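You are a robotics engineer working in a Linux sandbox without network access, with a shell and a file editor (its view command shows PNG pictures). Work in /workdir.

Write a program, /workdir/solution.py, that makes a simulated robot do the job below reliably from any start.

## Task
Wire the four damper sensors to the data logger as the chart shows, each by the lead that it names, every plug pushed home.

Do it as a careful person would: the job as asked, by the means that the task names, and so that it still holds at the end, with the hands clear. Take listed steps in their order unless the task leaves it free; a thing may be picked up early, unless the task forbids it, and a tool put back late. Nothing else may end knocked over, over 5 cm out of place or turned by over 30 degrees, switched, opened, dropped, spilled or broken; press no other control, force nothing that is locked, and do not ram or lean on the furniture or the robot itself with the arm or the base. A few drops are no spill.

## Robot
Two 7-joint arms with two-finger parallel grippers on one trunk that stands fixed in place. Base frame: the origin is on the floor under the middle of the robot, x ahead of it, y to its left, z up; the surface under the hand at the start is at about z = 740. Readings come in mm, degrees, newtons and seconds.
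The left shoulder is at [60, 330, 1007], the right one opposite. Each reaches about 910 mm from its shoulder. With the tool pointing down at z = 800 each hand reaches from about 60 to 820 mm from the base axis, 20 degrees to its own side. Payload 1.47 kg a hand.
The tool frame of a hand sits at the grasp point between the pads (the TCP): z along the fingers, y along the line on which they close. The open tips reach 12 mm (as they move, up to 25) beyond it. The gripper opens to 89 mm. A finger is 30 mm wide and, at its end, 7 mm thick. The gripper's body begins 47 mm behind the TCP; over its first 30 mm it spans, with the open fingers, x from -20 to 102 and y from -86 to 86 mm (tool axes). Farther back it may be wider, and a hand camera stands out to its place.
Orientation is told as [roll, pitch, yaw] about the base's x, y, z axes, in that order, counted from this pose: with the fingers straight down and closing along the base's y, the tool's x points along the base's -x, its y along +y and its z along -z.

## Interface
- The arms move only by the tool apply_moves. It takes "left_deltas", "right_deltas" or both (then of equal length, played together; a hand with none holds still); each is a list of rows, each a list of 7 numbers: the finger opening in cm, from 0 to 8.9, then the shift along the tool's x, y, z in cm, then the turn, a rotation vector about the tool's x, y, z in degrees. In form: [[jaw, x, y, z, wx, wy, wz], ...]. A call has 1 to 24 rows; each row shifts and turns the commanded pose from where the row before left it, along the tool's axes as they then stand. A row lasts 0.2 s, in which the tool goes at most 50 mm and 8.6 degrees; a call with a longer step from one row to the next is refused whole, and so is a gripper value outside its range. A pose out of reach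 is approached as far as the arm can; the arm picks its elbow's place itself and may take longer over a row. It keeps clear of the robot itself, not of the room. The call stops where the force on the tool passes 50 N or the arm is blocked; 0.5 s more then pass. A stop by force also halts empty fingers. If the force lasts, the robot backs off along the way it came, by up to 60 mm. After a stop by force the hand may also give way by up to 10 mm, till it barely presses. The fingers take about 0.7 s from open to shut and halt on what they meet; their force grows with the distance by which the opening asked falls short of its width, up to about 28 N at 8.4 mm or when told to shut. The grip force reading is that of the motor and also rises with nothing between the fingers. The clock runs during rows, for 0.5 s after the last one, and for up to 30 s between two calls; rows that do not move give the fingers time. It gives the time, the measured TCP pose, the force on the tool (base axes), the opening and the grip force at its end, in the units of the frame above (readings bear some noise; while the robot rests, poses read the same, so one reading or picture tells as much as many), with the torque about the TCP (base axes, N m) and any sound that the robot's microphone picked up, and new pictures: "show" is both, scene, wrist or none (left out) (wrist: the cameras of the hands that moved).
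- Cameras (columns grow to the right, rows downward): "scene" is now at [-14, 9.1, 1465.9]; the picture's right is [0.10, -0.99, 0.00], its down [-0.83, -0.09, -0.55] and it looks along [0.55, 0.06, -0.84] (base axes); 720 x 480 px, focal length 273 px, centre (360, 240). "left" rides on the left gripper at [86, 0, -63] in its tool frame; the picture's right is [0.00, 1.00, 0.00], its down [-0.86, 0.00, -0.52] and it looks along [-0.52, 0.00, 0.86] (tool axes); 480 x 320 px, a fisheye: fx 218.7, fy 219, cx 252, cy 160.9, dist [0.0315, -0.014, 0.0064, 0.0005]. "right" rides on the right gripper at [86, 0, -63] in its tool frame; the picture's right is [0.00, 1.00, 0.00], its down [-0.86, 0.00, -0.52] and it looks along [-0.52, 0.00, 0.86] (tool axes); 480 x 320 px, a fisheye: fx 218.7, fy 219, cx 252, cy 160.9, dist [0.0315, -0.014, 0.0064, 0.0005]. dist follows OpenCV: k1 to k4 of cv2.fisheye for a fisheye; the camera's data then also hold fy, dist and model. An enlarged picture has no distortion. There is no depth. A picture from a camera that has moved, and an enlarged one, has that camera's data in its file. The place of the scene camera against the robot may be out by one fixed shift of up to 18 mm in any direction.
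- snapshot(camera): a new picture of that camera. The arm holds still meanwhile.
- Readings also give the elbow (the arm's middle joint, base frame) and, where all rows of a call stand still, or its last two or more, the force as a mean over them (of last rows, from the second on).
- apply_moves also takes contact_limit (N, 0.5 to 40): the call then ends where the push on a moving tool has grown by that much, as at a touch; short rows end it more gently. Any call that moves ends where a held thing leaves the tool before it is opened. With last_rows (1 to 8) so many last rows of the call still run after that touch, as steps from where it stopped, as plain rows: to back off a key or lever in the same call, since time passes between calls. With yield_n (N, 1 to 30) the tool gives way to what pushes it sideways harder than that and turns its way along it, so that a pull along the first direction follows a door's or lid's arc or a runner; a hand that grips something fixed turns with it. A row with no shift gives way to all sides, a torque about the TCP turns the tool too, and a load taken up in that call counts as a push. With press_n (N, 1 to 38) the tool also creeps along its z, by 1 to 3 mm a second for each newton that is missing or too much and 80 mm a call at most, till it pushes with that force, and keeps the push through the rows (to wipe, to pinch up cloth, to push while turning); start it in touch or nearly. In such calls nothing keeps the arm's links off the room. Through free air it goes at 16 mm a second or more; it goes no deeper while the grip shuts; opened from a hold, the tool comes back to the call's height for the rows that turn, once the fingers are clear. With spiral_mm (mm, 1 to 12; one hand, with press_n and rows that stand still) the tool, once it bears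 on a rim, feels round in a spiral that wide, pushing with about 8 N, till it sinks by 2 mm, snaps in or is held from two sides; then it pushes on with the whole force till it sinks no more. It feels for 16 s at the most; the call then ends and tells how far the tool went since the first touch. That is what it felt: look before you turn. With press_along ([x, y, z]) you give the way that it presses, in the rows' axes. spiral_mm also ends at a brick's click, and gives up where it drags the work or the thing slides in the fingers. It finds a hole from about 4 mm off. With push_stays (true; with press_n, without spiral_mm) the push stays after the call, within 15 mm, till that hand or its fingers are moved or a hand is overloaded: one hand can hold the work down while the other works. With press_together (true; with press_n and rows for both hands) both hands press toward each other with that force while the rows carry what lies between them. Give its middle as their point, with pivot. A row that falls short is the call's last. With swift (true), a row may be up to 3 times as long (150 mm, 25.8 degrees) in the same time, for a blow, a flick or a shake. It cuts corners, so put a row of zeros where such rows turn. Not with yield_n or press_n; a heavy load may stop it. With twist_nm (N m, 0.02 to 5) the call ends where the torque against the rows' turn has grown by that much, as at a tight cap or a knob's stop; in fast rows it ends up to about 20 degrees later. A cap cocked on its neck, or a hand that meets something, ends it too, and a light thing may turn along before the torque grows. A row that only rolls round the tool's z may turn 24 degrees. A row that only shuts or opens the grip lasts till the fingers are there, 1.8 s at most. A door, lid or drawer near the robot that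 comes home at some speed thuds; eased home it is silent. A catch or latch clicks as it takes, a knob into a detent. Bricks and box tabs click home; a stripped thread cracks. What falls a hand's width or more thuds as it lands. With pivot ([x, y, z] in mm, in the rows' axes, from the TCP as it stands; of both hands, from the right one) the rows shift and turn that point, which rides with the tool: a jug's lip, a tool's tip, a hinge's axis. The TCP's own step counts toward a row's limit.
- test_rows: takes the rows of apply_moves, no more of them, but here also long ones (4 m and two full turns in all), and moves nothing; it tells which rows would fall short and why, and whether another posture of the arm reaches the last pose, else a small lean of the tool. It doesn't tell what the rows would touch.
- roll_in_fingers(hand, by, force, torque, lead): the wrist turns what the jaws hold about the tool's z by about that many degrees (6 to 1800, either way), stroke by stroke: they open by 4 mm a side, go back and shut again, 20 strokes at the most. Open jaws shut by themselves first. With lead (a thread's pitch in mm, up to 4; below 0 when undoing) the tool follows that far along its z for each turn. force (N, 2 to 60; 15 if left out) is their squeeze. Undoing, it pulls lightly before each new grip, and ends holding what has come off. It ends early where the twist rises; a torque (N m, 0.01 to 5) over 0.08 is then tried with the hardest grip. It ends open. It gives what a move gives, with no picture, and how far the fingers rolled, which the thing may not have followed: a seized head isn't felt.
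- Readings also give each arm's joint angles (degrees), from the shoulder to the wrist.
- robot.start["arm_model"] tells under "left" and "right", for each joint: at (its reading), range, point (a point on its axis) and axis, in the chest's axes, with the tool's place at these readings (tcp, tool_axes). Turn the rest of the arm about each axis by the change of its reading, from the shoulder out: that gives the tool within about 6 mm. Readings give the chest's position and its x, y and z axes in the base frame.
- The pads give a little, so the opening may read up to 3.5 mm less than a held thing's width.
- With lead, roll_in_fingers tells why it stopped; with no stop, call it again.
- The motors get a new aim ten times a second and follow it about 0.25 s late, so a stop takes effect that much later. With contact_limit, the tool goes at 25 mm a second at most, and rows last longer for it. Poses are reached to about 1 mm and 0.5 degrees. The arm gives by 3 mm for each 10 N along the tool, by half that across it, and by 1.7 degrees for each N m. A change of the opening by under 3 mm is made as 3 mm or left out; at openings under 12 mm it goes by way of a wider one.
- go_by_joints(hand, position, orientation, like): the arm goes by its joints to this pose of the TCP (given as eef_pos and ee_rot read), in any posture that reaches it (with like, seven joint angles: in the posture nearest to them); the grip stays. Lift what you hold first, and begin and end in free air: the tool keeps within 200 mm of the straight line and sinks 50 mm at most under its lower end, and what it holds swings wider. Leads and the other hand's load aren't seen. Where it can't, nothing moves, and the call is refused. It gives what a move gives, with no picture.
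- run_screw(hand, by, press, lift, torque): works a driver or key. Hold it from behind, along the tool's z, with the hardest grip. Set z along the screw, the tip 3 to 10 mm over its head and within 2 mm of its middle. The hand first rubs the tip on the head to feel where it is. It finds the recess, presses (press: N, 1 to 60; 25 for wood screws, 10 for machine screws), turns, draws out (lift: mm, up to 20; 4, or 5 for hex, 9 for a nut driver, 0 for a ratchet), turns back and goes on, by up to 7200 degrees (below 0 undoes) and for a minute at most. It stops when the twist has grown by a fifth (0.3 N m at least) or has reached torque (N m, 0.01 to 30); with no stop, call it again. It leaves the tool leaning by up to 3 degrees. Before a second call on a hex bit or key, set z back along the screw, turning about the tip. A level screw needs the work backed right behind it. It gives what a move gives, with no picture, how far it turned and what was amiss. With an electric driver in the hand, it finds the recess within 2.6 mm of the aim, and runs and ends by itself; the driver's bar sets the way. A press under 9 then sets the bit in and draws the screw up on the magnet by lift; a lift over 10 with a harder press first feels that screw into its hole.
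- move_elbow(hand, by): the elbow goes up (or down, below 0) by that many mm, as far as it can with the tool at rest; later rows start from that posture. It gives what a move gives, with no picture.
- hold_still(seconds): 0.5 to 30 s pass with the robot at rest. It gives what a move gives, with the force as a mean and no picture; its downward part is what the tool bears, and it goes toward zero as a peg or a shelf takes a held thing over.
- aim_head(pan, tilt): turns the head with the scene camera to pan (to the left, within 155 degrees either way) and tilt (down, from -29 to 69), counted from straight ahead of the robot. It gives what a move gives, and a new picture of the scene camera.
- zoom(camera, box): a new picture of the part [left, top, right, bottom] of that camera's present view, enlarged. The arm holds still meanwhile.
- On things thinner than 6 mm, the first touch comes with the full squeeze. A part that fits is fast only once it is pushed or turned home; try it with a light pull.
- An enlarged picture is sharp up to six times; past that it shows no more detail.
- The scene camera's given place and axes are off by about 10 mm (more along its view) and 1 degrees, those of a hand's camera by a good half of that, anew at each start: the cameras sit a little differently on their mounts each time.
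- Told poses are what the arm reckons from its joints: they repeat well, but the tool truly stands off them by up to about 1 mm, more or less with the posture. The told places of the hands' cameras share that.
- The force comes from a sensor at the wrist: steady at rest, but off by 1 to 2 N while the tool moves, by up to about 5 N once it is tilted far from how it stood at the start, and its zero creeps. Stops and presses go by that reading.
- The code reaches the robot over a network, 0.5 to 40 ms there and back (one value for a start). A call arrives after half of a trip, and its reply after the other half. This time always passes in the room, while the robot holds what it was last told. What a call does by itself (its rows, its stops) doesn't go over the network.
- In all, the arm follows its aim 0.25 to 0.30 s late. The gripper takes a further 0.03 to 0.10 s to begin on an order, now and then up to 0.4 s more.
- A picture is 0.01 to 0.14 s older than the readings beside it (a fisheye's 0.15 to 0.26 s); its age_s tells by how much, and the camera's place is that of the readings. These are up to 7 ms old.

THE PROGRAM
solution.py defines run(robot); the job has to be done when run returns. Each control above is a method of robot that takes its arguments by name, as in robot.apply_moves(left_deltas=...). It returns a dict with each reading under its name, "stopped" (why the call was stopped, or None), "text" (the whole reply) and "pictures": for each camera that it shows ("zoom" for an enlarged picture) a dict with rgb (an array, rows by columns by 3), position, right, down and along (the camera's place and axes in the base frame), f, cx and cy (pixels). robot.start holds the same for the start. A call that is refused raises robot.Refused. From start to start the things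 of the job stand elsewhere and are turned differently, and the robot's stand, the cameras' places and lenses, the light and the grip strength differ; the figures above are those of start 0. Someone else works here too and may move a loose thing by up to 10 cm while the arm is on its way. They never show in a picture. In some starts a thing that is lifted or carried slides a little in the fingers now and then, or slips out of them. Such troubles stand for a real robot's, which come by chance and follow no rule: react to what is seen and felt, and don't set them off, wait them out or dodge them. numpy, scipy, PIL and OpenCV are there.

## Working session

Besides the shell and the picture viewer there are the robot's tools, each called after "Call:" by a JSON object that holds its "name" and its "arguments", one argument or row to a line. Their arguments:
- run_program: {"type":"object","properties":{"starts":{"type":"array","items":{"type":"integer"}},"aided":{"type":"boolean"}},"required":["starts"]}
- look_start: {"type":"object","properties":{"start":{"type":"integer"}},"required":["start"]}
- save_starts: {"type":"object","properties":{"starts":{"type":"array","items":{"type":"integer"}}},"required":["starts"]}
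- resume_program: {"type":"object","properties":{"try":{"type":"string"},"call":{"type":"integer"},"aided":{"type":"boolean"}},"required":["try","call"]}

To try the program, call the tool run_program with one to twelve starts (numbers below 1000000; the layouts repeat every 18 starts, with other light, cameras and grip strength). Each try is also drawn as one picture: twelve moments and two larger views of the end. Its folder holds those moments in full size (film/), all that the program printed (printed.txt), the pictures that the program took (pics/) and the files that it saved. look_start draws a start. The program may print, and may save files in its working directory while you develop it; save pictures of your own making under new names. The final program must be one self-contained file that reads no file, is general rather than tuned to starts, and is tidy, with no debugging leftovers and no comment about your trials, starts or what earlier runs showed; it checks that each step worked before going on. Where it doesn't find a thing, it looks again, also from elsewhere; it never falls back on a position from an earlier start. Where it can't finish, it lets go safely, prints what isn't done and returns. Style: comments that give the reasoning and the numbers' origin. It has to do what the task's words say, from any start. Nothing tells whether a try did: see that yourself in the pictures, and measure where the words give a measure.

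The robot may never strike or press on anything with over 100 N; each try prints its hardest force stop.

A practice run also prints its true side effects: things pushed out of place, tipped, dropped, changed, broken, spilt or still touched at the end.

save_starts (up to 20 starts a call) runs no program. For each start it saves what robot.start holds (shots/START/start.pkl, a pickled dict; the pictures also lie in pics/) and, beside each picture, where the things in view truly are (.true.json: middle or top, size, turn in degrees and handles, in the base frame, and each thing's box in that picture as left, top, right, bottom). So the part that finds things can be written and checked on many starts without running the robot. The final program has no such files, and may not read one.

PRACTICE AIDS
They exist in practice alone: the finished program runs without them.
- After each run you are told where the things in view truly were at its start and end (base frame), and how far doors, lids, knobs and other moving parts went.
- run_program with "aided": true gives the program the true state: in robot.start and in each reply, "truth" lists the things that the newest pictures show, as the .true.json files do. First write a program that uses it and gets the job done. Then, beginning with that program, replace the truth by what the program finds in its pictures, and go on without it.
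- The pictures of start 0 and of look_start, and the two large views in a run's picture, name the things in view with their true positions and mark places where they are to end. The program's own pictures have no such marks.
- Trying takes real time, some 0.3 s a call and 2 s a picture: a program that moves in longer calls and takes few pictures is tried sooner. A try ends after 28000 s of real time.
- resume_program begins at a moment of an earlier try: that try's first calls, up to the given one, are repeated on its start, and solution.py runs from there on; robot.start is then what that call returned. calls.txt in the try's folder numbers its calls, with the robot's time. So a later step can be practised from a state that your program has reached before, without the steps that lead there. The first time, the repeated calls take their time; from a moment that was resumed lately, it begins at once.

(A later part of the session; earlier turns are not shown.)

```bash
cd /workdir && cat solution.py | sed -n 1,420p
```

```text
"""Wire the four damper sensors to the data logger as the chart shows.

The scene camera finds the sockets, reads the chart and keeps track of the
plugs.  The plugs are then taken one at a time: a hand camera measures the
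plug, the hand takes it from above by its square body, carries it slowly
enough to feel a snag, finds the front of the box with the pin, lines the pin
up with the socket in one picture and pushes it straight home.  Lengths are in
mm, angles in degrees, forces in N, and places are in the base frame unless a
comment says otherwise.
"""
from collections import Counter, defaultdict
from itertools import product

import cv2
import numpy as np
from scipy import ndimage
from scipy.optimize import least_squares, linear_sum_assignment, minimize
from scipy.spatial.transform import Rotation

X, Y, Z = np.eye(3)
TABLE_Z = 740.0                     # given with the task

# The rig is one bolted unit with its sockets in a row that faces the robot.
# Its sizes were measured in camera pictures and by touch.
SOCKET_Y = np.array([330, 230, 93, 31, -31, -93, -230, -330])      # from the logger's middle
SENSORS, CHANNELS = (0, 1, 6, 7), (2, 3, 4, 5)                     # indices into SOCKET_Y
SOCKET_Z = TABLE_Z + 45
SOCKET_RADIUS = 3.1
BORE_OFFSET = 0.7 * Z               # from the dark disc, as a hand camera sees it, to where the pin goes in
BOX_TOP = TABLE_Z + 88
BOX_DEPTH = 65
BENCH_FRONT = 275                   # from the boxes' fronts to the bench's near edge
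BENCH_SIDE = 600                    # from the logger's middle to each end of the bench
TRAVEL_Z = TABLE_Z + 120            # of the TCP: the fingertips and a held plug then clear the boxes

# A plug along its axis, from its middle (measured in enlarged pictures): the
# black boot from -27 to -15, the coloured square body to 9, the metal collar
# to 17 and the pin to 27.
BODY_WIDTH = 15.0
BODY_MIDDLE = -3.0
PIN_TIP = 27.0
PIN_LENGTH = 10.0
HOLDING_DEPTH = 4.0                 # a pin that is in by less lets its plug droop when the fingers open
CABLE_WIDTH = 4.3
LEAD_SPAN = 500.0                   # a straight lead's plugs are 540 apart

HUES = {"red": 0, "yellow": 48, "green": 140, "blue": 222}   # of the leads, in degrees

MOST_FAILURES = 10                  # tries for one socket, before it is given up


class Trouble(Exception):
    """A step did not work out; the text says which."""


# A picture that shows something unforeseen may upset the arithmetic; that is a failed step too.
SETBACKS = (Trouble, ArithmeticError, LookupError, ValueError, cv2.error)


def unit(v):
    return v / np.linalg.norm(v)


def heading(yaw):
    return np.array([np.cos(np.radians(yaw)), np.sin(np.radians(yaw)), 0.0])


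def wrapped(angle):
    return (angle + 180) % 360 - 180


def turned(roll, pitch, yaw):
    return Rotation.from_euler("xyz", [roll, pitch, yaw], degrees=True).as_matrix()


def tool_axes(roll, pitch, yaw):
    """The tool's axes, as columns, for an orientation as the robot tells it."""
    return turned(roll, pitch, yaw) @ np.diag([-1.0, 1.0, -1.0])


def tool_angles(axes):
    return Rotation.from_matrix(axes @ np.diag([-1.0, 1.0, -1.0])).as_euler("xyz", degrees=True)


def ramp(value, low, high):
    return np.clip((value - low) / (high - low), 0, 1)


# ------------------------------------------------------------------ pictures

class View:
    """A picture and its camera, whose told place is corrected by `fix`.

    `fix` is a shift (mm) and a rotation vector (degrees) in the camera's
    mount, that is in the axes `mount`: the tool's for a hand camera.
    """

    def __init__(self, picture, fix=np.zeros(6), mount=np.eye(3)):
        self.picture, self.mount, self.rgb = picture, mount, picture["rgb"]
        told = np.array([picture["right"], picture["down"], picture["along"]], float)
        self.axes = Rotation.from_rotvec(mount @ fix[3:], degrees=True).apply(told)
        self.eye = np.array(picture["position"], float) + mount @ fix[:3]
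        self.focal = np.array([picture["f"], picture.get("fy", picture["f"])], float)
        self.centre = np.array([picture["cx"], picture["cy"]], float)

    def fixed(self, fix):
        return View(self.picture, fix, self.mount)

    @property
    def sight(self):
        """The way that the middle of the picture looks."""
        return np.append((np.array(self.rgb.shape[1::-1]) / 2 - self.centre) / self.focal, 1) @ self.axes

    def project(self, points):
        d = (np.asarray(points, float) - self.eye) @ self.axes.T
        if self.picture.get("model") == "fisheye":
            r = np.hypot(d[..., :1], d[..., 1:2]) + 1e-9
            angle = np.arctan2(r, d[..., 2:])
            bent = angle * np.polyval([*self.picture["dist"][::-1], 1], angle ** 2)
            return self.centre + self.focal * d[..., :2] * bent / r
        return self.centre + self.focal * d[..., :2] / d[..., 2:]

    def slide_to(self, point, on_plane, normal=Z):
        """Where the line of sight through `point` meets a plane."""
        ray = point - self.eye
        return self.eye + ray * ((on_plane - self.eye) @ normal) / (ray @ normal)

    def box(self, point, half_width):
        """The zoom box that shows `half_width` mm to both sides of a point."""
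        half = half_width * self.focal[0] / np.linalg.norm(point - self.eye)
        if self.picture.get("model") != "fisheye":
            half = half_width * self.focal[0] / ((point - self.eye) @ self.axes[2])
            half = np.array([half, half * self.rgb.shape[0] / self.rgb.shape[1]])
        size = np.array(self.rgb.shape[1::-1])
        half = np.minimum(half, size / 2)
        middle = np.clip(self.project(point), half, size - half)
        return [int(round(c)) for c in (*(middle - half), *(middle + half))]


def camera_fix(view, points, pixels, shift, turn):
    """The correction with which the view sees `points` at `pixels`.

    `shift` and `turn` are the errors that the task gives for that camera.
    """
    likely = np.repeat([shift, turn], 3)
    result = least_squares(lambda fix: np.append(2 * (view.fixed(fix).project(points) - pixels), fix / likely),
                           np.zeros(6))
    if np.abs(result.fun).max() > 5:
        raise Trouble("a camera's picture does not agree with the known sizes")
    return result.x


def sheet(middle, right, down, half_width, half_height, step):
    """A grid of points on a plane, laid out like the pixels of a picture."""
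    across = np.arange(-half_width, half_width + 1e-6, step)
    along = np.arange(-half_height, half_height + 1e-6, step)
    return middle + across[None, :, None] * right + along[:, None, None] * down


def flatten(views, points):
    """What the views show at a grid of points (0..1; black where none does)."""
    flat = np.zeros(points.shape, np.float32)
    best = np.zeros(points.shape[:2])
    for view in views:
        uv = view.project(points).astype(np.float32)
        inside = np.minimum(uv, np.array(view.rgb.shape[1::-1]) - uv).min(axis=2)
        part = cv2.remap(view.rgb, uv[..., 0] - 0.5, uv[..., 1] - 0.5, cv2.INTER_LINEAR,
                         borderMode=cv2.BORDER_REPLICATE)
        flat[inside > best] = part[inside > best] / 255
        best = np.maximum(best, inside)
    return flat


def to_hsv(rgb, blur=0.8):
    rgb = rgb.astype(np.float32) / (255 if rgb.dtype == np.uint8 else 1)
    return cv2.split(cv2.cvtColor(cv2.GaussianBlur(rgb, (0, 0), blur), cv2.COLOR_RGB2HSV))


def colourness(hsv, colour, shaded=False):
    """How surely (0..1) each pixel has a lead's colour.

    Even with a sheen the leads are saturated by 0.45, the bench by 0.25 at most.
    Near black the grain alone gives saturation, so some chroma is needed too.
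    The navy logger has the blue lead's hue, but its saturation and chroma add
    up to 0.7 or 0.8, those of the lead to over 1.  In the fingers' shade the lead
    is as dull as the logger, so where it is `shaded` such a blue counts by 0.6.
    """
    hue, saturation, value = hsv
    off = np.abs(wrapped(hue - HUES[colour]))
    chroma = saturation * value
    vivid = ramp(saturation, 0.27, 0.44)
    if colour == "blue":
        vivid = np.maximum(ramp(saturation + chroma, 0.82, 0.95), 0.6 * shaded * vivid)
    return ramp(off, 35, 22) * vivid * ramp(chroma, 0.04, 0.09)


def disc(size):
    return cv2.getStructuringElement(cv2.MORPH_ELLIPSE, (int(size) | 1,) * 2)


def socket_score(flat, step):
    """How much each pixel of a box's front looks like a socket's middle.

    A socket is a dark disc in a light rim, so the picture has to get lighter
    outward all the way round; lettering fails in some directions.
    """
    grey = np.log(cv2.GaussianBlur(flat.mean(axis=2), (0, 0), 0.2 / step) + 0.03)

    def shifted(radius, angle):
        shift = np.float32([[1, 0, radius * np.cos(angle) / step], [0, 1, radius * np.sin(angle) / step]])
        return cv2.warpAffine(grey, shift, grey.shape[::-1], flags=cv2.INTER_LINEAR | cv2.WARP_INVERSE_MAP,
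                              borderMode=cv2.BORDER_REPLICATE)

    rise = np.array([shifted(SOCKET_RADIUS + 0.35, a) - shifted(SOCKET_RADIUS - 0.7, a)
                     for a in np.linspace(0, 2 * np.pi, 16, endpoint=False)])
    return rise.mean(axis=0) - rise.std(axis=0)


def peak(score):
    return np.unravel_index(np.argmax(score), score.shape)


# ------------------------------------------------------- the rig and the chart

class Rig:
    """Where the rig stands, from its first and last socket."""

    def __init__(self, first, last):
        self.middle = (first + last) / 2
        self.left = unit(first - last)
        self.inward = np.cross(self.left, Z)            # the way the plugs go in
        self.yaw = np.degrees(np.arctan2(self.inward[1], self.inward[0]))
        self.sockets = self.middle + SOCKET_Y[:, None] * self.left

    def depth(self, points):
        """How far points lie behind the boxes' fronts (below 0: before them)."""
        return (points - self.middle) @ self.inward

    def intrusion(self, points, plugged):
        """How far points reach into the rig, with plugs in the given sockets (below 0: how far they stay off)."""
        points = points[points[:, 2] < BOX_TOP + 1]
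        across = self.across(points)
        # The last boxes end 31 mm past their sockets; the frame beyond them stands farther back.
        depth = self.depth(points) - 50 * (np.abs(across) > SOCKET_Y[0] + 45)
        # A plug sticks out of its socket by 44 mm.
        at_plug = (np.abs(across[:, None] - SOCKET_Y[list(plugged)]) < 22).any(axis=1) & (points[:, 2] < SOCKET_Z + 12)
        return (depth + 46 * at_plug).max(initial=-np.inf)

    def across(self, points):
        return (points - self.middle) @ self.left

    def on_bench(self, point):
        """Whether a plug can lie there: before the boxes or on them, and not half over an edge."""
        return 5 - BENCH_FRONT < self.depth(point) < BOX_DEPTH - 10 and abs(self.across(point)) < BENCH_SIDE - 10

    def floor_under(self, point):
        """The height of what a thing lies on: the bench, or the lid of a box."""
        half_widths = np.where(np.isin(range(len(SOCKET_Y)), SENSORS), 31, 40)
        on_lid = 0 < self.depth(point) < BOX_DEPTH and np.any(np.abs((point - self.sockets) @ self.left) < half_widths)
        return BOX_TOP if on_lid and point[2] > BOX_TOP else TABLE_Z

    def seated(self, colour, socket):
        """A plug that is home in a socket."""
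        return Plug(colour, self.sockets[socket] - (PIN_TIP - PIN_LENGTH) * self.inward, turned(0, 0, self.yaw))


def find_logger(view):
    """The rough middle of the logger's front: it is the largest navy patch over the bench."""
    points = sheet(np.array([550, 0, TABLE_Z + 60]), -Y, -X, 420, 260, 2)
    hue, saturation, _ = to_hsv(flatten([view], points), 1)
    navy = cv2.morphologyEx(np.uint8((np.abs(hue - 222) < 20) & (saturation > 0.4)), cv2.MORPH_OPEN, disc(9))
    count, labels, stats, _ = cv2.connectedComponentsWithStats(navy)
    if count < 2:
        raise Trouble("the logger is not in sight")
    middle, _, _ = cv2.minAreaRect(np.float32(points[labels == 1 + np.argmax(stats[1:, 4])][:, :2]))
    # The patch takes in the lid, so its middle lies some 28 mm behind the front.
    return np.array([middle[0] - 28, middle[1], SOCKET_Z])


def find_sockets(views, guess):
    """All eight sockets, by laying their known spacing over the front of the rig."""
    step = 0.4
    points = sheet(guess, -Y, -Z, 410, 75, step)
    score = socket_score(flatten(views, points), step)
    # The cap lets no single socket, nor a round letter, outweigh the others.
    near = np.minimum(ndimage.maximum_filter(score, 11), 0.3)[::2, ::2]
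    column = near.shape[1] // 2
    best = (-np.inf, None)
    for scale in np.arange(0.89, 1.11, 0.005):        # the guess may be 40 mm out, at a distance of 500
        for slope in np.arange(-0.09, 0.091, 0.005):
            offsets = np.round(np.outer(-SOCKET_Y * scale, [slope, 1]) / (2 * step)).astype(int)
            total = sum(np.roll(near, -o[0], axis=0)[:, column + o[1] - 40:column + o[1] + 41] for o in offsets)
            i, j = peak(total)
            if total[i, j] > best[0]:
                best = (total[i, j], 2 * (offsets + [i, column + j - 40]))
    found = {}
    for k, (i, j) in enumerate(best[1]):
        window = np.s_[max(i - 8, 0):i + 9, max(j - 8, 0):j + 9]
        if score[window].size and score[window].max() > 0.12:
            found[k] = views[0].slide_to(points[window][peak(score[window])], guess)
    if len(found) < 6:
        raise Trouble("the sockets are not in sight")
    # A straight row through those found also places any that a lead hides.
    line = np.polyfit(SOCKET_Y[list(found)], np.array(list(found.values())), 1)
    return SOCKET_Y[:, None] * line[0] + line[1]


def find_socket(view, guesses, inward, reach):
    """The best socket within `reach` of a guess, on the upright plane through that guess, or None."""
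    step, best = 0.2, (0.15, None)          # a socket scores 0.4 to 1, anything else under 0.1
    for guess in guesses:
        points = sheet(guess, np.cross(inward, Z), -Z, reach + 5, reach + 5, step)
        score = socket_score(flatten([view], points), step)
        score[np.linalg.norm(points - guess, axis=2) > reach] = 0
        if score.max() > best[0]:
            best = (score.max(), points[peak(score)])
    return best[1]


def ink_of(flat, stroke):
    """Dark lettering (0..1) on a light ground; strokes are under `stroke` pixels wide."""
    grey = flat.max(axis=2)            # the brightest channel, so a coloured lead is no ink
    ground = cv2.morphologyEx(grey, cv2.MORPH_CLOSE, disc(stroke))
    return np.where(ground > 0.7 * np.percentile(ground, 90), 1 - grey / (ground + 1e-3), 0).astype(np.float32)


def chart_bar(hsv, colour):
    """The two ends of a colour's bar on the chart: a long line with a thick block at each end."""
    _, labels, stats, _ = cv2.connectedComponentsWithStats(np.uint8(colourness(hsv, colour) > 0.5))
    for k in 1 + np.argsort(-stats[1:, cv2.CC_STAT_WIDTH]):
        left, _, length, height, _ = stats[k]
        if length < 60 or height > 0.4 * length:
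            continue
        bar = labels[:, left:left + length] == k
        thickness, block = bar.sum(axis=0), length // 16
        shaft = np.percentile(thickness[4 * block:-4 * block], 90)
        if min(thickness[block], thickness[-block]) > 1.7 * shaft:
            rows, columns = np.nonzero(bar)
            line = np.polyfit(columns, rows, 1)
            return [(left + column, np.polyval(line, column)) for column in (-0.5, length - 0.5)]
    raise Trouble("the chart is not in sight")


def cut_word(ink):
    """The letters in a window, without the bits of frame that reach in from its edges."""
    _, labels = cv2.connectedComponents(np.uint8(ink > 0.4))
    edge = np.concatenate([[0], labels[0], labels[-1], labels[:, 0], labels[:, -1]])
    letters = cv2.morphologyEx(np.uint8(~np.isin(labels, edge)), cv2.MORPH_OPEN, disc(3))
    left, top, width, height = cv2.boundingRect(letters)
    return ink[top:top + max(height, 1), left:left + max(width, 1)]


def chart_rows(view):
    """{colour: (sensor word, channel word)}, the words being pictures of their ink."""
    hsv = to_hsv(view.rgb)
    bars = sorted(((chart_bar(hsv, colour), colour) for colour in HUES), key=lambda bar: bar[0][0][1])
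    # Seen straight on, with bars 400 pixels long and 140 apart, the frames of
    # the words are 100 high, and 225 wide on the left and 150 on the right.
    seen = np.float32([end for ends, _ in bars for end in ends])
    straight = np.float32([(column, 70 + 140 * row) for row in range(len(bars)) for column in (250, 650)])
    square, _ = cv2.findHomography(seen, straight)
    if square is None or np.abs(cv2.perspectiveTransform(seen[None], square) - straight).max() > 10:
        raise Trouble("the chart's rows are not in line")
    ink = ink_of(cv2.warpPerspective(view.rgb, square, (830, 140 * len(bars))) / 255, 25)
    return {colour: [cut_word(ink[140 * row + 30:140 * row + 110, left:right])
                     for left, right in ((26, 244), (656, 800))] for row, (_, colour) in enumerate(bars)}


def likeness(word, label):
    """The best correlation of a word with a label (0.4 mm a pixel), at any size of print."""
    def at(width, height):
        sized = cv2.copyMakeBorder(cv2.resize(word, (width, height), interpolation=cv2.INTER_AREA),
                                   3, 3, 6, 6, cv2.BORDER_CONSTANT)
        return cv2.matchTemplate(label, cv2.GaussianBlur(sized, (0, 0), 1), cv2.TM_CCOEFF_NORMED).max()

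    _, width, height = max((at(w, h), w, h) for w in range(66, 125, 4) for h in range(14, 35, 4))
    return max(at(w, h) for w in range(width - 3, width + 4) for h in range(height - 2, height + 3))


def read_chart(chart, views, sockets):
    """{colour: (sensor socket, channel socket)}.

    The chart and the labels share one typeface, so the chart's words are
    matched with the labels as pictures.  Each socket has a label 27 mm over
    it and another on the lid; the better one counts, as a lead may cover one.
    """
    rows = chart_rows(chart)
    labels = [[ink_of(flatten(views, points), 13) for points in
               (sheet(socket + 27 * Z, -Y, -Z, 29, 11, 0.4),
                sheet(socket + (BOX_TOP - SOCKET_Z) * Z + 24 * X, -Y, -X, 29, 19, 0.4))] for socket in sockets]
    wiring = {colour: [] for colour in rows}
    for side, group in enumerate((SENSORS, CHANNELS)):
        fit = np.array([[max(likeness(rows[colour][side], label) for label in labels[k]) for k in group]
                        for colour in rows])
        _, chosen = linear_sum_assignment(fit, maximize=True)
        if np.sum(chosen == fit.argmax(axis=1)) < 3 or np.median(fit.max(axis=1)) < 0.7:
            raise Trouble("the chart's words do not match the labels")
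        for colour, k in zip(rows, chosen):
            wiring[colour].append(group[k])
    return wiring


# --------------------------------------------------------------------- plugs

def arc(s, radius, half_angle, count):
    """Points on a circle round a plug's axis, to both sides of its top."""
    angles = np.radians(np.linspace(-half_angle, half_angle, count))
    return np.column_stack([np.full(count, s), radius * np.sin(angles), radius * np.cos(angles)])


def square(s, half_width, half_height):
    return np.array([(s, a * half_width, b * half_height) for a in (-1, 1) for b in (-1, 1)])


# The convex parts of a plug, each with what it looks like.  The body's edges are bevelled by 2.5 mm.
PLUG_PARTS = [(look, np.vstack(sections)) for look, *sections in (
    ("coloured", arc(-32, CABLE_WIDTH / 2, 180, 21), arc(-27, CABLE_WIDTH / 2, 180, 21)),
    ("black", arc(-27, 3.0, 180, 21), arc(-15, 4.9, 180, 21)),
    ("coloured", square(-15, 5, 5), *(square(s, *size) for s in (-12.5, 6.5) for size in ((7.5, 5), (5, 7.5))),
     square(9, 5, 5)),
```

```bash
cd /workdir && sed -n 420,900p solution.py
```

```text
     square(9, 5, 5)),
    ("metal", arc(9, 6.5, 180, 21), arc(17, 6.5, 180, 21)))]

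# The sharp edges that a hand's camera sees of the plug in its fingers.
PLUG_EDGES = [arc(-27, CABLE_WIDTH / 2, 70, 5), arc(-15, 4.9, 80, 9), arc(9.3, 6.5, 28, 7), arc(17, 6.5, 70, 7),
              *(np.linspace((s, -4.5, z), (s, 4.5, z), 7) for s, z in ((-15, 5), (-12.5, 7.5), (6.5, 7.5))),
              *(np.linspace(first, last, count) * [1, side, 1] for side in (-1, 1) for first, last, count in (
                  ((-27, 3, 0), (-15, 4.9, 0), 7), ((-15, 5, 5), (-12.5, 5, 7.5), 3),
                  ((-15, 5, -5), (-12.5, 7.5, -5), 3), ((-12.5, 7.5, 5), (6.5, 7.5, 5), 7),
                  ((-12.5, 5, 7.5), (6.5, 5, 7.5), 7), ((6.5, 5, 7.5), (6.5, 7.5, 5), 4)))]


class Plug:
    """A plug's pose: its middle, and its axes (x toward the pin, z up) as columns."""

    def __init__(self, colour, middle, axes):
        self.colour, self.middle, self.axes = colour, middle, axes

    def at(self, s):
        return self.middle + s * self.axes[:, 0]

    def placed(self, points):
        return self.middle + points @ self.axes.T

    def among(self, plugs):
        """Whether one of these is the same plug, which two fits may place up to a body's length apart."""
        return any(other.colour == self.colour and np.linalg.norm(other.middle - self.middle) < 20 for other in plugs)

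    @property
    def yaw(self):
        return np.degrees(np.arctan2(self.axes[1, 0], self.axes[0, 0]))

    @property
    def pitch(self):
        """Positive when the pin points down."""
        return -np.degrees(np.arcsin(self.axes[2, 0]))

    def moved(self, change):
        """Shifted and turned about its body's middle, along its own axes."""
        axes = self.axes @ turned(*change[3:])
        return Plug(self.colour, self.at(BODY_MIDDLE) + self.axes @ change[:3] - BODY_MIDDLE * axes[:, 0], axes)


class Outline:
    """Tells how well a plug in a given pose covers its colours in one view."""

    LOOKS = ("coloured", "black", "metal")

    def __init__(self, view, plug, margin, shaded=False):
        self.view = view
        scale = view.focal[0] / ((plug.middle - view.eye) @ view.axes[2])     # pixels a mm
        ends = view.project([plug.at(-32), plug.at(17)])
        reach = (margin + BODY_WIDTH / 2) * scale
        size = np.array(view.rgb.shape[1::-1])
        self.corner = np.clip(ends.min(axis=0) - reach, 0, size - 2).astype(int)
        right, bottom = np.clip(ends.max(axis=0) + reach, self.corner + 2, size).astype(int)
        self.enlarged = int(np.ceil(3.5 / scale))       # the outline is drawn to 0.3 mm or better
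        hsv = to_hsv(cv2.resize(view.rgb[self.corner[1]:bottom, self.corner[0]:right], None,
                                fx=self.enlarged, fy=self.enlarged))
        coloured = colourness(hsv, plug.colour, shaded)
        # Another lead may lie over the plug, so its colour counts neither for nor against.
        self.foreign = np.max([colourness(hsv, colour) for colour in HUES if colour != plug.colour], axis=0)
        black = ramp(hsv[2], 0.34, 0.22) * (1 - coloured)
        gains = 2 * coloured - 1, black - 0.5 - coloured / 2, -coloured / 2        # of a pixel, for each look
        self.gains = [gain * (1 - self.foreign) for gain in gains]
        self.area = max(cv2.countNonZero(self.draw(plug)[0]), 300 * (scale * self.enlarged) ** 2)

    def draw(self, plug):
        """A mask for each look; the parts nearer to the camera are drawn over the others."""
        canvas = np.zeros(self.foreign.shape, np.uint8)
        eye = (self.view.eye - plug.middle) @ plug.axes[:, 0]
        far_first = sorted(PLUG_PARTS, key=lambda part: -max(part[1][0, 0] - eye, eye - part[1][-1, 0], 0))
        for look, points in far_first:
            uv = (self.view.project(plug.placed(points)) - self.corner) * self.enlarged - 0.5
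            cv2.fillConvexPoly(canvas, cv2.convexHull(np.int32(16 * uv + 0.5)), 1 + self.LOOKS.index(look), shift=4)
        return [cv2.compare(canvas, 1 + k, cv2.CMP_EQ) for k in range(len(self.LOOKS))]

    def match(self, plug):
        """About 1 for a plug that is seen whole, 0 or less for none."""
        return sum(cv2.mean(gain, mask)[0] * cv2.countNonZero(mask)
                   for gain, mask in zip(self.gains, self.draw(plug))) / self.area

    def covered(self, plug):
        """The share of the plug that other leads hide."""
        return cv2.mean(self.foreign, np.max(self.draw(plug), axis=0))[0]


def descend(cost, start, stride, most=200):
    """A simplex search over the six numbers of a pose."""
    return minimize(cost, start, method="Nelder-Mead", options=dict(
        initial_simplex=start + stride * np.vstack([np.zeros(6), np.eye(6)]), xatol=0.02, fatol=2e-4, maxfev=most))


def fit_plug(views, plug, spread, strides=(0.6, 0.25, 0.1), shaded=False):
    """The pose that matches the views' colours best, and how well.

    `spread` tells how far the true pose may be from `plug`: along its x, y
    and z and about them.  A slight pull toward `plug` settles what the
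    pictures leave open.
    """
    spread = np.array(spread, float)
    outlines = [Outline(view, plug, 6 + 1.5 * spread[:3].max(), shaded) for view in views]

    def cost(change):
        moved = plug.moved(change * spread)
        return 0.002 * change @ change - np.mean([outline.match(moved) for outline in outlines])

    change = np.zeros(6)
    for stride in strides:                  # the simplex is renewed, as it stalls in long valleys
        result = descend(cost, change, stride)
        change = result.x
    return plug.moved(change * spread), -result.fun


def fit_edges(view, plug):
    """Lay a held plug's edges on those in the picture.

    The pads and the collar mirror the body's colour, which misleads the fit by
    colours by up to 4 degrees, 2 mm at the pin's tip; the edges stay true.
    """
    middles = np.vstack([(edge[1:] + edge[:-1]) / 2 for edge in PLUG_EDGES])
    ways = np.vstack([np.diff(edge, axis=0) for edge in PLUG_EDGES])
    spread = np.array([1, 0.4, 1, 3, 3, 1])
    for blur, starts in ((3, np.vstack([np.zeros(6), np.eye(6)[3:5], -np.eye(6)[3:5]])), (1.5, [np.zeros(6)])):
        picture = np.sqrt(cv2.GaussianBlur(np.float32(view.rgb) / 255, (0, 0), blur))   # the root lifts the shade
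        slopes = [cv2.Sobel(picture, cv2.CV_32F, *way) * blur / 8 for way in ((1, 0), (0, 1))]
        along = view.project(plug.placed(middles + ways)) - view.project(plug.placed(middles))
        normals = along[:, ::-1] * [1, -1] / np.linalg.norm(along, axis=1, keepdims=True)

        def cost(change):
            uv = np.float32(view.project(plug.moved(change * spread).placed(middles)) - 0.5)[None]
            step = sum(cv2.remap(slope, uv, None, cv2.INTER_LINEAR)[0] * normals[:, k:k + 1]
                       for k, slope in enumerate(slopes))
            return 0.0003 * change @ change - np.mean(np.sqrt(np.linalg.norm(step, axis=1)))

        best = min((descend(cost, start, blur / 6, 400) for start in starts), key=lambda result: result.fun)
        plug = plug.moved(best.x * spread)
    return plug


class Plan:
    """The leads as seen straight from above, on a level at which plugs lie."""

    def __init__(self, views, middle, half_width, half_length, step):
        self.views, self.step = views, step
        self.points = sheet(middle, -Y, -X, half_width, half_length, step)
        hsv = to_hsv(flatten(views, self.points))
        self.masks = {colour: np.uint8(colourness(hsv, colour) > 0.5) for colour in HUES}
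        self.leads = np.max(list(self.masks.values()), axis=0)

    def view_of(self, place):
        return max(self.views, key=lambda view: unit(place - view.eye) @ unit(view.sight))

    def bodies(self, colour):
        """Places where a colour is as thick as a plug's body, and no wider."""
        mask = self.masks[colour]
        # Another lead may lie over the body, and a highlight may bleach its middle.
        whole = cv2.morphologyEx(mask, cv2.MORPH_CLOSE, disc(7 / self.step))
        whole = whole | cv2.dilate(mask, disc(9 / self.step)) * (self.leads > mask)
        whole = ndimage.binary_fill_holes(whole & self.leads) & (cv2.dilate(mask, disc(11 / self.step)) > 0)
        radius = cv2.distanceTransform(np.uint8(whole), cv2.DIST_L2, 5) * self.step
        share = cv2.blur(np.float32(mask), (int(13 / self.step),) * 2)
        # A plug fills a tenth of the 80 mm round it; the yellow floor and the blue frame fill more.
        crowded = ndimage.uniform_filter(np.float32(mask), int(80 / self.step), mode="constant") > 0.24
        count, labels, stats, _ = cv2.connectedComponentsWithStats(np.uint8((radius > 5) & (share > 0.45)))
        return [np.average(self.points[labels == k], axis=0, weights=radius[labels == k] - 4.9)
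                for k in range(1, count) if stats[k, 2:4].max() * self.step < 36 and not crowded[labels == k].any()]

    def plugs(self, rig, colours=HUES):
        """The loose plugs in sight, best match first."""
        found = []
        for colour in colours:
            for place in self.bodies(colour):
                view = self.view_of(place)
                in_front = view.slide_to(place, rig.middle) + (PIN_TIP - PIN_LENGTH - BODY_MIDDLE) * rig.inward
                if np.linalg.norm(rig.sockets - in_front, axis=1).min() < 9:
                    continue                # this one is in a socket
                on_lid = view.slide_to(place, (BOX_TOP + BODY_WIDTH / 2) * Z)
                if rig.floor_under(on_lid) == BOX_TOP:
                    place = on_lid
                if not rig.on_bench(place):
                    continue
                around = [Plug(colour, place - BODY_MIDDLE * heading(yaw), turned(0, 0, yaw))
                          for yaw in range(0, 360, 15)]
                outline = Outline(view, around[0], 35)
                found.append(fit_plug([view], max(around, key=outline.match), (3, 3, 1, 3, 3, 10), [0.6]))
        return [plug for plug, match in sorted(found, key=lambda pair: -pair[1]) if match > 0.45]


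def finger_corners(views):
    """The outer corners of the two fingertips, in like views against different backgrounds.

    Only the fingers are dark in all of them, whatever leads and shadows lie behind.
    """
    value = np.max([to_hsv(view.rgb)[2] / np.percentile(view.rgb, 75) for view in views], axis=0)
    value = value[:int(0.8 * len(value))]       # lower down the gripper's body may show
    middle = value.shape[1] // 2
    level = (np.percentile(value, 5) + np.median(value)) / 2
    count, labels, stats, centres = cv2.connectedComponentsWithStats(
        cv2.morphologyEx(np.uint8(value < level), cv2.MORPH_OPEN, disc(5)))
    corners = []
    for side in (-1, 1):
        fingers = [k for k in range(1, count) if side * (centres[k, 0] - middle) > 0 and k in labels[-1]]
        if not fingers or stats[fingers, cv2.CC_STAT_HEIGHT].max() < 50:
            raise Trouble("a finger is not in sight")
        finger = labels == max(fingers, key=lambda k: stats[k, cv2.CC_STAT_HEIGHT])
        top = np.argmax(finger.any(axis=1))
        # The outer edge is straight for 9 mm (45 pixels) and the end for 4.5 mm (25 pixels).
        rows = np.arange(top + 6, top + 30)
        edge = np.polyfit(rows, [np.flatnonzero(finger[row])[-(side > 0)] + (side > 0) for row in rows], 1)
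        columns = int(np.polyval(edge, top)) - side * np.arange(5, 17)
        row = np.argmax(finger[:, columns], axis=0).mean()
        corners.append((np.polyval(edge, row - 0.5), row))
    return np.array(corners)


# --------------------------------------------------------------------- hands

TIP = 25.0                  # the fingertips reach this far past the TCP at the openings used here
FINGER_HALF_WIDTH, FINGER_THICKNESS = 15.0, 7.0                   # given with the task
# At an opening of 60 the tips' outer corners toward the camera (tool axes, as measured).
SPREAD_JAW, SPREAD_CORNER = 60.0, np.array([15.0, 38.0, 20.8])
WIDE_JAW = 26.0             # leaves 5 mm to each side of a plug
NARROW_JAW = 19.5           # leaves too little for a cable to get between a finger and the plug
MOST_PULL = 10.0            # on a carried lead: twice the force sensor's worst error, far over a lead's weight
PARKED_JOINTS = [20.0, -63.0, -25.0, 143.0, -22.0, 97.0, -129.0]  # as read with the elbow up and outward


class Link:
    """The robot and its latest readings."""

    def __init__(self, robot):
        self.robot, self.now = robot, robot.start

    def call(self, control, **arguments):
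        try:
            reply = getattr(self.robot, control)(**arguments)
        except self.robot.Refused as refusal:
            raise Trouble(f"{control} was refused: {refusal}")
        if "left_eef_pos" in reply:
            self.now = reply
        return reply

    def zoom(self, camera, box):
        return self.call("zoom", camera=camera, box=box)["pictures"]["zoom"]


class Hand:
    """One arm with its gripper and camera.  A pose is a position and (roll, pitch, yaw)."""

    def __init__(self, link, side):
        self.link, self.side = link, side
        self.outward = 1 if side == "left" else -1
        self.jaw = float(np.clip(self.read("gripper_width"), 0, 89))
        self.fix = np.zeros(6)
        self.load = None                # the plug in the fingers, in the tool's axes
        self.grasp = None               # the way it was taken
        self.zero = np.zeros(3)         # of the force sensor, which creeps
        picture = link.call("snapshot", camera=side)["pictures"][side]
        self.lens = dict(picture, position=(picture["position"] - self.position) @ self.axes,
                         **{way: picture[way] @ self.axes for way in ("right", "down", "along")})

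    def read(self, name):
        return np.array(self.link.now[f"{self.side}_{name}"], float)

    @property
    def position(self):
        return self.read("eef_pos")

    @property
    def axes(self):
        return tool_axes(*self.read("ee_rot"))

    @property
    def angles(self):
        """The orientation, with the yaw wound as the wrist is: its last joint reads 110 to 210 less."""
        roll, pitch, yaw = self.read("ee_rot")
        near = self.outward * (self.read("joint angles")[-1] + 160)
        return np.array([roll, pitch, near + wrapped(yaw - near)])

    def unwound(self, yaw):
        """A yaw in the wrist's range: its last joint ends a little inward of straight ahead."""
        return self.outward * ((self.outward * yaw + 45) % 360 - 45)

    @property
    def force(self):
        return self.read("contact_force") - self.zero

    def tare(self):
        self.zero = self.read("contact_force")

    @property
    def holding(self):
        return self.jaw == 0 and self.read("gripper_width") > BODY_WIDTH - 3

    @property
    def plug(self):
        """Where the held plug is now."""
        return Plug(self.load.colour, self.position + self.axes @ self.load.middle, self.axes @ self.load.axes)

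    @plug.setter
    def plug(self, plug):
        self.load = Plug(plug.colour, (plug.middle - self.position) @ self.axes, self.axes.T @ plug.axes)

    def for_tip(self, place, angles):
        """The pose that brings the held plug's tip to a place."""
        return place - tool_axes(*angles) @ self.load.at(PIN_TIP), angles

    @property
    def camera(self):
        """The hand camera as it stands now, to aim a zoom with."""
        return View(dict(self.lens, position=self.position + self.axes @ self.lens["position"],
                         **{way: self.axes @ self.lens[way] for way in ("right", "down", "along")}),
                    self.fix, self.axes)

    def look(self, point, half_width):
        return View(self.link.zoom(self.side, self.camera.box(point, half_width)), self.fix, self.axes)

    def row(self, shift=(0, 0, 0), turn=(0, 0, 0)):
        return [float(value) for value in (self.jaw / 10, *np.divide(shift, 10), *turn)]

    def rows(self, poses, pace, turn_pace=8, start=None):
        """Rows along straight lines through the poses, of at most `pace` mm each."""
        rows, (position, angles) = [], start or (self.position, self.angles)
        for goal, (roll, pitch, yaw) in poses:
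            way, turn = goal - position, np.array([roll, pitch, self.unwound(yaw)]) - angles
            if abs(wrapped(turn[2])) < 20:      # at the end of the range, a small turn must not go the long way round
                turn[2] = wrapped(turn[2])
            count = int(np.ceil(max(np.linalg.norm(way) / pace, np.linalg.norm(turn) / turn_pace, 1)))
            for k in range(count):
                before, after = (tool_axes(*(angles + turn * j / count)) for j in (k, k + 1))
                twist = Rotation.from_matrix(before.T @ after).as_rotvec(degrees=True)
                rows.append(self.row(way / count @ before, twist))
            position, angles = goal, angles + turn
        return rows

    def play(self, rows, **options):
        for first in range(0, len(rows), 24):
            reply = self.link.call("apply_moves", **{f"{self.side}_deltas": rows[first:first + 24]}, **options)
            if reply["stopped"]:
                break
        return reply

    def reaches(self, *poses):
        reply = self.link.call("test_rows", **{f"{self.side}_deltas": self.rows(poses, 300, 45)[:24]})
        return "every row is in reach" in reply["text"]

    def approach(self, *poses):
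        """Through free air, as far as the arm reaches.  A still row lets it come to rest before a picture.

        A held plug may have another lead in tow, whose pull grows by 1 or 2 N a mm once it
        is taut.  So with a plug the hand feels its way, and gives a taut lead 20 mm of slack.
        """
        start = self.position
        pace, guard = (25, {"contact_limit": MOST_PULL}) if self.load else (45, {})
        reply = self.play(self.rows(poses, pace) + [self.row()], **guard)
        if reply["stopped"]:
            if self.load:
                back = start - self.position
                self.shift(back * 20 / max(np.linalg.norm(back), 20))
            raise Trouble(f"the {self.side} hand was stopped: {reply['stopped']}")

    def move(self, *poses, within=3.0):
        """Through free air, and all the way to the last pose."""
        for _ in range(2):
            self.approach(*poses)
            poses = poses[-1:]
            goal, angles = poses[0]
            miss = np.linalg.norm(self.position - goal)
            twist = Rotation.from_matrix(self.axes.T @ tool_axes(*angles)).magnitude()
            if miss < within and twist < np.radians(2):
                return
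        if miss > max(within, 4) or twist > np.radians(4):
            raise Trouble(f"the {self.side} hand does not reach {goal.round()}")

    def feel(self, *poses, limit=3.0):
        """Slowly through the poses; tells whether something was met.

        3 N is the least that stands clear of the force sensor's error in motion.
        """
        return bool(self.play(self.rows(poses, 4), contact_limit=limit)["stopped"])

    def shift(self, way):
        """A step from the commanded pose, which under load is not the measured one."""
        count = int(np.ceil(max(np.linalg.norm(way) / 8, 1)))
        self.play([self.row(way / count @ self.axes)] * count)

    def grip(self, jaw):
        """Drive the fingers to an opening, and tell where they halt."""
        self.jaw, self.load = jaw, None
        self.play([self.row()])
        return float(self.read("gripper_width"))

    def rise(self, height=TRAVEL_Z):
        """The pose straight up from here, if the hand is lower than that."""
        return [(np.append(self.position[:2], height), self.angles)] * int(self.position[2] < height - 10)

    def park(self):
        """High and to the side, where the scene camera sees past the arm."""
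        place, angles = np.array([250.0, 420 * self.outward, TABLE_Z + 310]), [0.0, 0.0, 45.0 * self.outward]
        if np.linalg.norm(self.position - place) > 5:
            self.approach(*self.rise(), (place, angles))
        # With its elbow inward the arm hides a third of the bench, and the wrist's range is another.
        if np.abs(self.read("joint angles") - PARKED_JOINTS).max() > 25:
            self.approach(*self.rise(place[2]))         # the way by the joints swings, so it has to begin high up
            if self.position[2] < place[2] - 80:
                raise Trouble(f"the {self.side} hand does not rise")
            self.link.call("go_by_joints", hand=self.side, position=place.tolist(), orientation=angles,
                           like=PARKED_JOINTS)

    def turn_shoulder(self):
        """Take up the same pose with the shoulder's first joint half a turn on, where it has room the other way.

        With the elbow right over the shoulder, the hand hardly moves meanwhile.
        """
        pose = self.position, self.angles
        self.approach((pose[0] + 100 * Z, pose[1]))
        self.link.call("move_elbow", hand=self.side, by=200)
        joints = self.read("joint angles") * [1, -1, 1, 1, 1, 1, 1]
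        joints[[0, 2]] -= 180 * np.sign(joints[[0, 2]])
        self.link.call("go_by_joints", hand=self.side, position=self.position.tolist(),
                       orientation=self.read("ee_rot").tolist(), like=joints.tolist())
        self.approach(pose)

    def calibrate(self, places):
        """Correct the camera's told place, off by some 6 mm, by where it sees the fingertips."""
        self.jaw, self.fix, box, views = SPREAD_JAW, np.zeros(6), None, []
        for place in places:
            self.move((place, (0, 0, 0)))
            corner = SPREAD_CORNER + (self.read("gripper_width") - SPREAD_JAW) / 2 * Y
            corners = self.position + np.array([corner * [1, -1, 1], corner]) @ self.axes.T
            box = box or self.camera.box(corners.mean(axis=0), 52)
            views.append(View(self.link.zoom(self.side, box), self.fix, self.axes))
        self.fix = camera_fix(views[-1], corners, finger_corners(views), 6, 0.6)


def gripper_outline(jaw):
    """Corners of the gripper's lowest 100 mm in the tool's axes, measured from its silhouette."""
    levels = ((FINGER_HALF_WIDTH, jaw / 2 + FINGER_THICKNESS, TIP),      # tips
              (FINGER_HALF_WIDTH, jaw / 2 + 14, TIP - 9),                # fingers
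              (FINGER_HALF_WIDTH, jaw / 2 + 14, TIP - 45),               # their joints
              (20, jaw / 2 + 51, TIP - 70))                              # linkage
    points = [(a * x, b * y, z) for x, y, z in levels for a in (-1, 1) for b in (-1, 0, 1)]
    return np.array(points + [(102, y, TIP - 72) for y in (-30, 30)])   # the camera's bracket


# -------------------------------------------------------------------- grasps

GRIP_DEPTH = TIP - 6        # of a plug's axis in the tool: the tips then end 1.5 mm over the bench
GRIP_S = -7.0               # along the plug; when it is home, the fingers stand 9 mm off the box
LEAN = 12                   # the most that still brings the tips past the axis of a plug on the bench
PLUG_WEIGHT = 40            # as an obstacle, of each 24 mm2 of another plug: it does not give way
LEAST_X = 260               # nearer to the trunk the wrist does not bend enough to point straight down


class Grasp:
    """A way of taking a plug from above, with its pin pointing away from the camera.

    The fingers stand `s` along the plug, open by `jaw`, and end `gap` over
    the floor.  They may lean sideways, and stand askew by `twist`, as they
    square the plug when they shut.  With a `sweep` (along and across the
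    plug) they come down that far off, and brush other leads aside on their
    way in.
    """

    def __init__(self, plug, floor, s=GRIP_S, jaw=WIDE_JAW, lean=0, twist=0, gap=1.4, sweep=(0, 0)):
        self.plug, self.s, self.jaw, self.sweep = plug, s, jaw + 0.55 * abs(twist), sweep
        # Slopes under 5 degrees and heights under 2.5 mm are within the error of measuring.
        self.angles = (lean, np.clip(plug.pitch, -30, 30) * (abs(plug.pitch) > 5), plug.yaw + twist)
        self.axes = tool_axes(*self.angles)
        self.centre, down = plug.at(s), self.axes[:, 2]
        if plug.middle[2] < floor + BODY_WIDTH / 2 + 2.5:
            self.centre[2] = floor + BODY_WIDTH / 2
        outline = gripper_outline(self.jaw) @ self.axes.T
        lowest = outline[:, 2].min()
        depth = GRIP_DEPTH - 3              # deeper where the floor allows it, as a height may be 3 mm out
        too_low = floor + gap - (self.centre[2] - depth * down[2] + lowest)
        self.position = self.centre - (depth + max(too_low, 0)) * down
        self.path = [self.position]
        if sweep[1]:                        # just over the plug's top, and so under the middle of a cable on it
            self.path.insert(0, self.position + (self.centre[2] + BODY_WIDTH / 2 + 1.2 - self.position[2] - lowest) * Z)
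```

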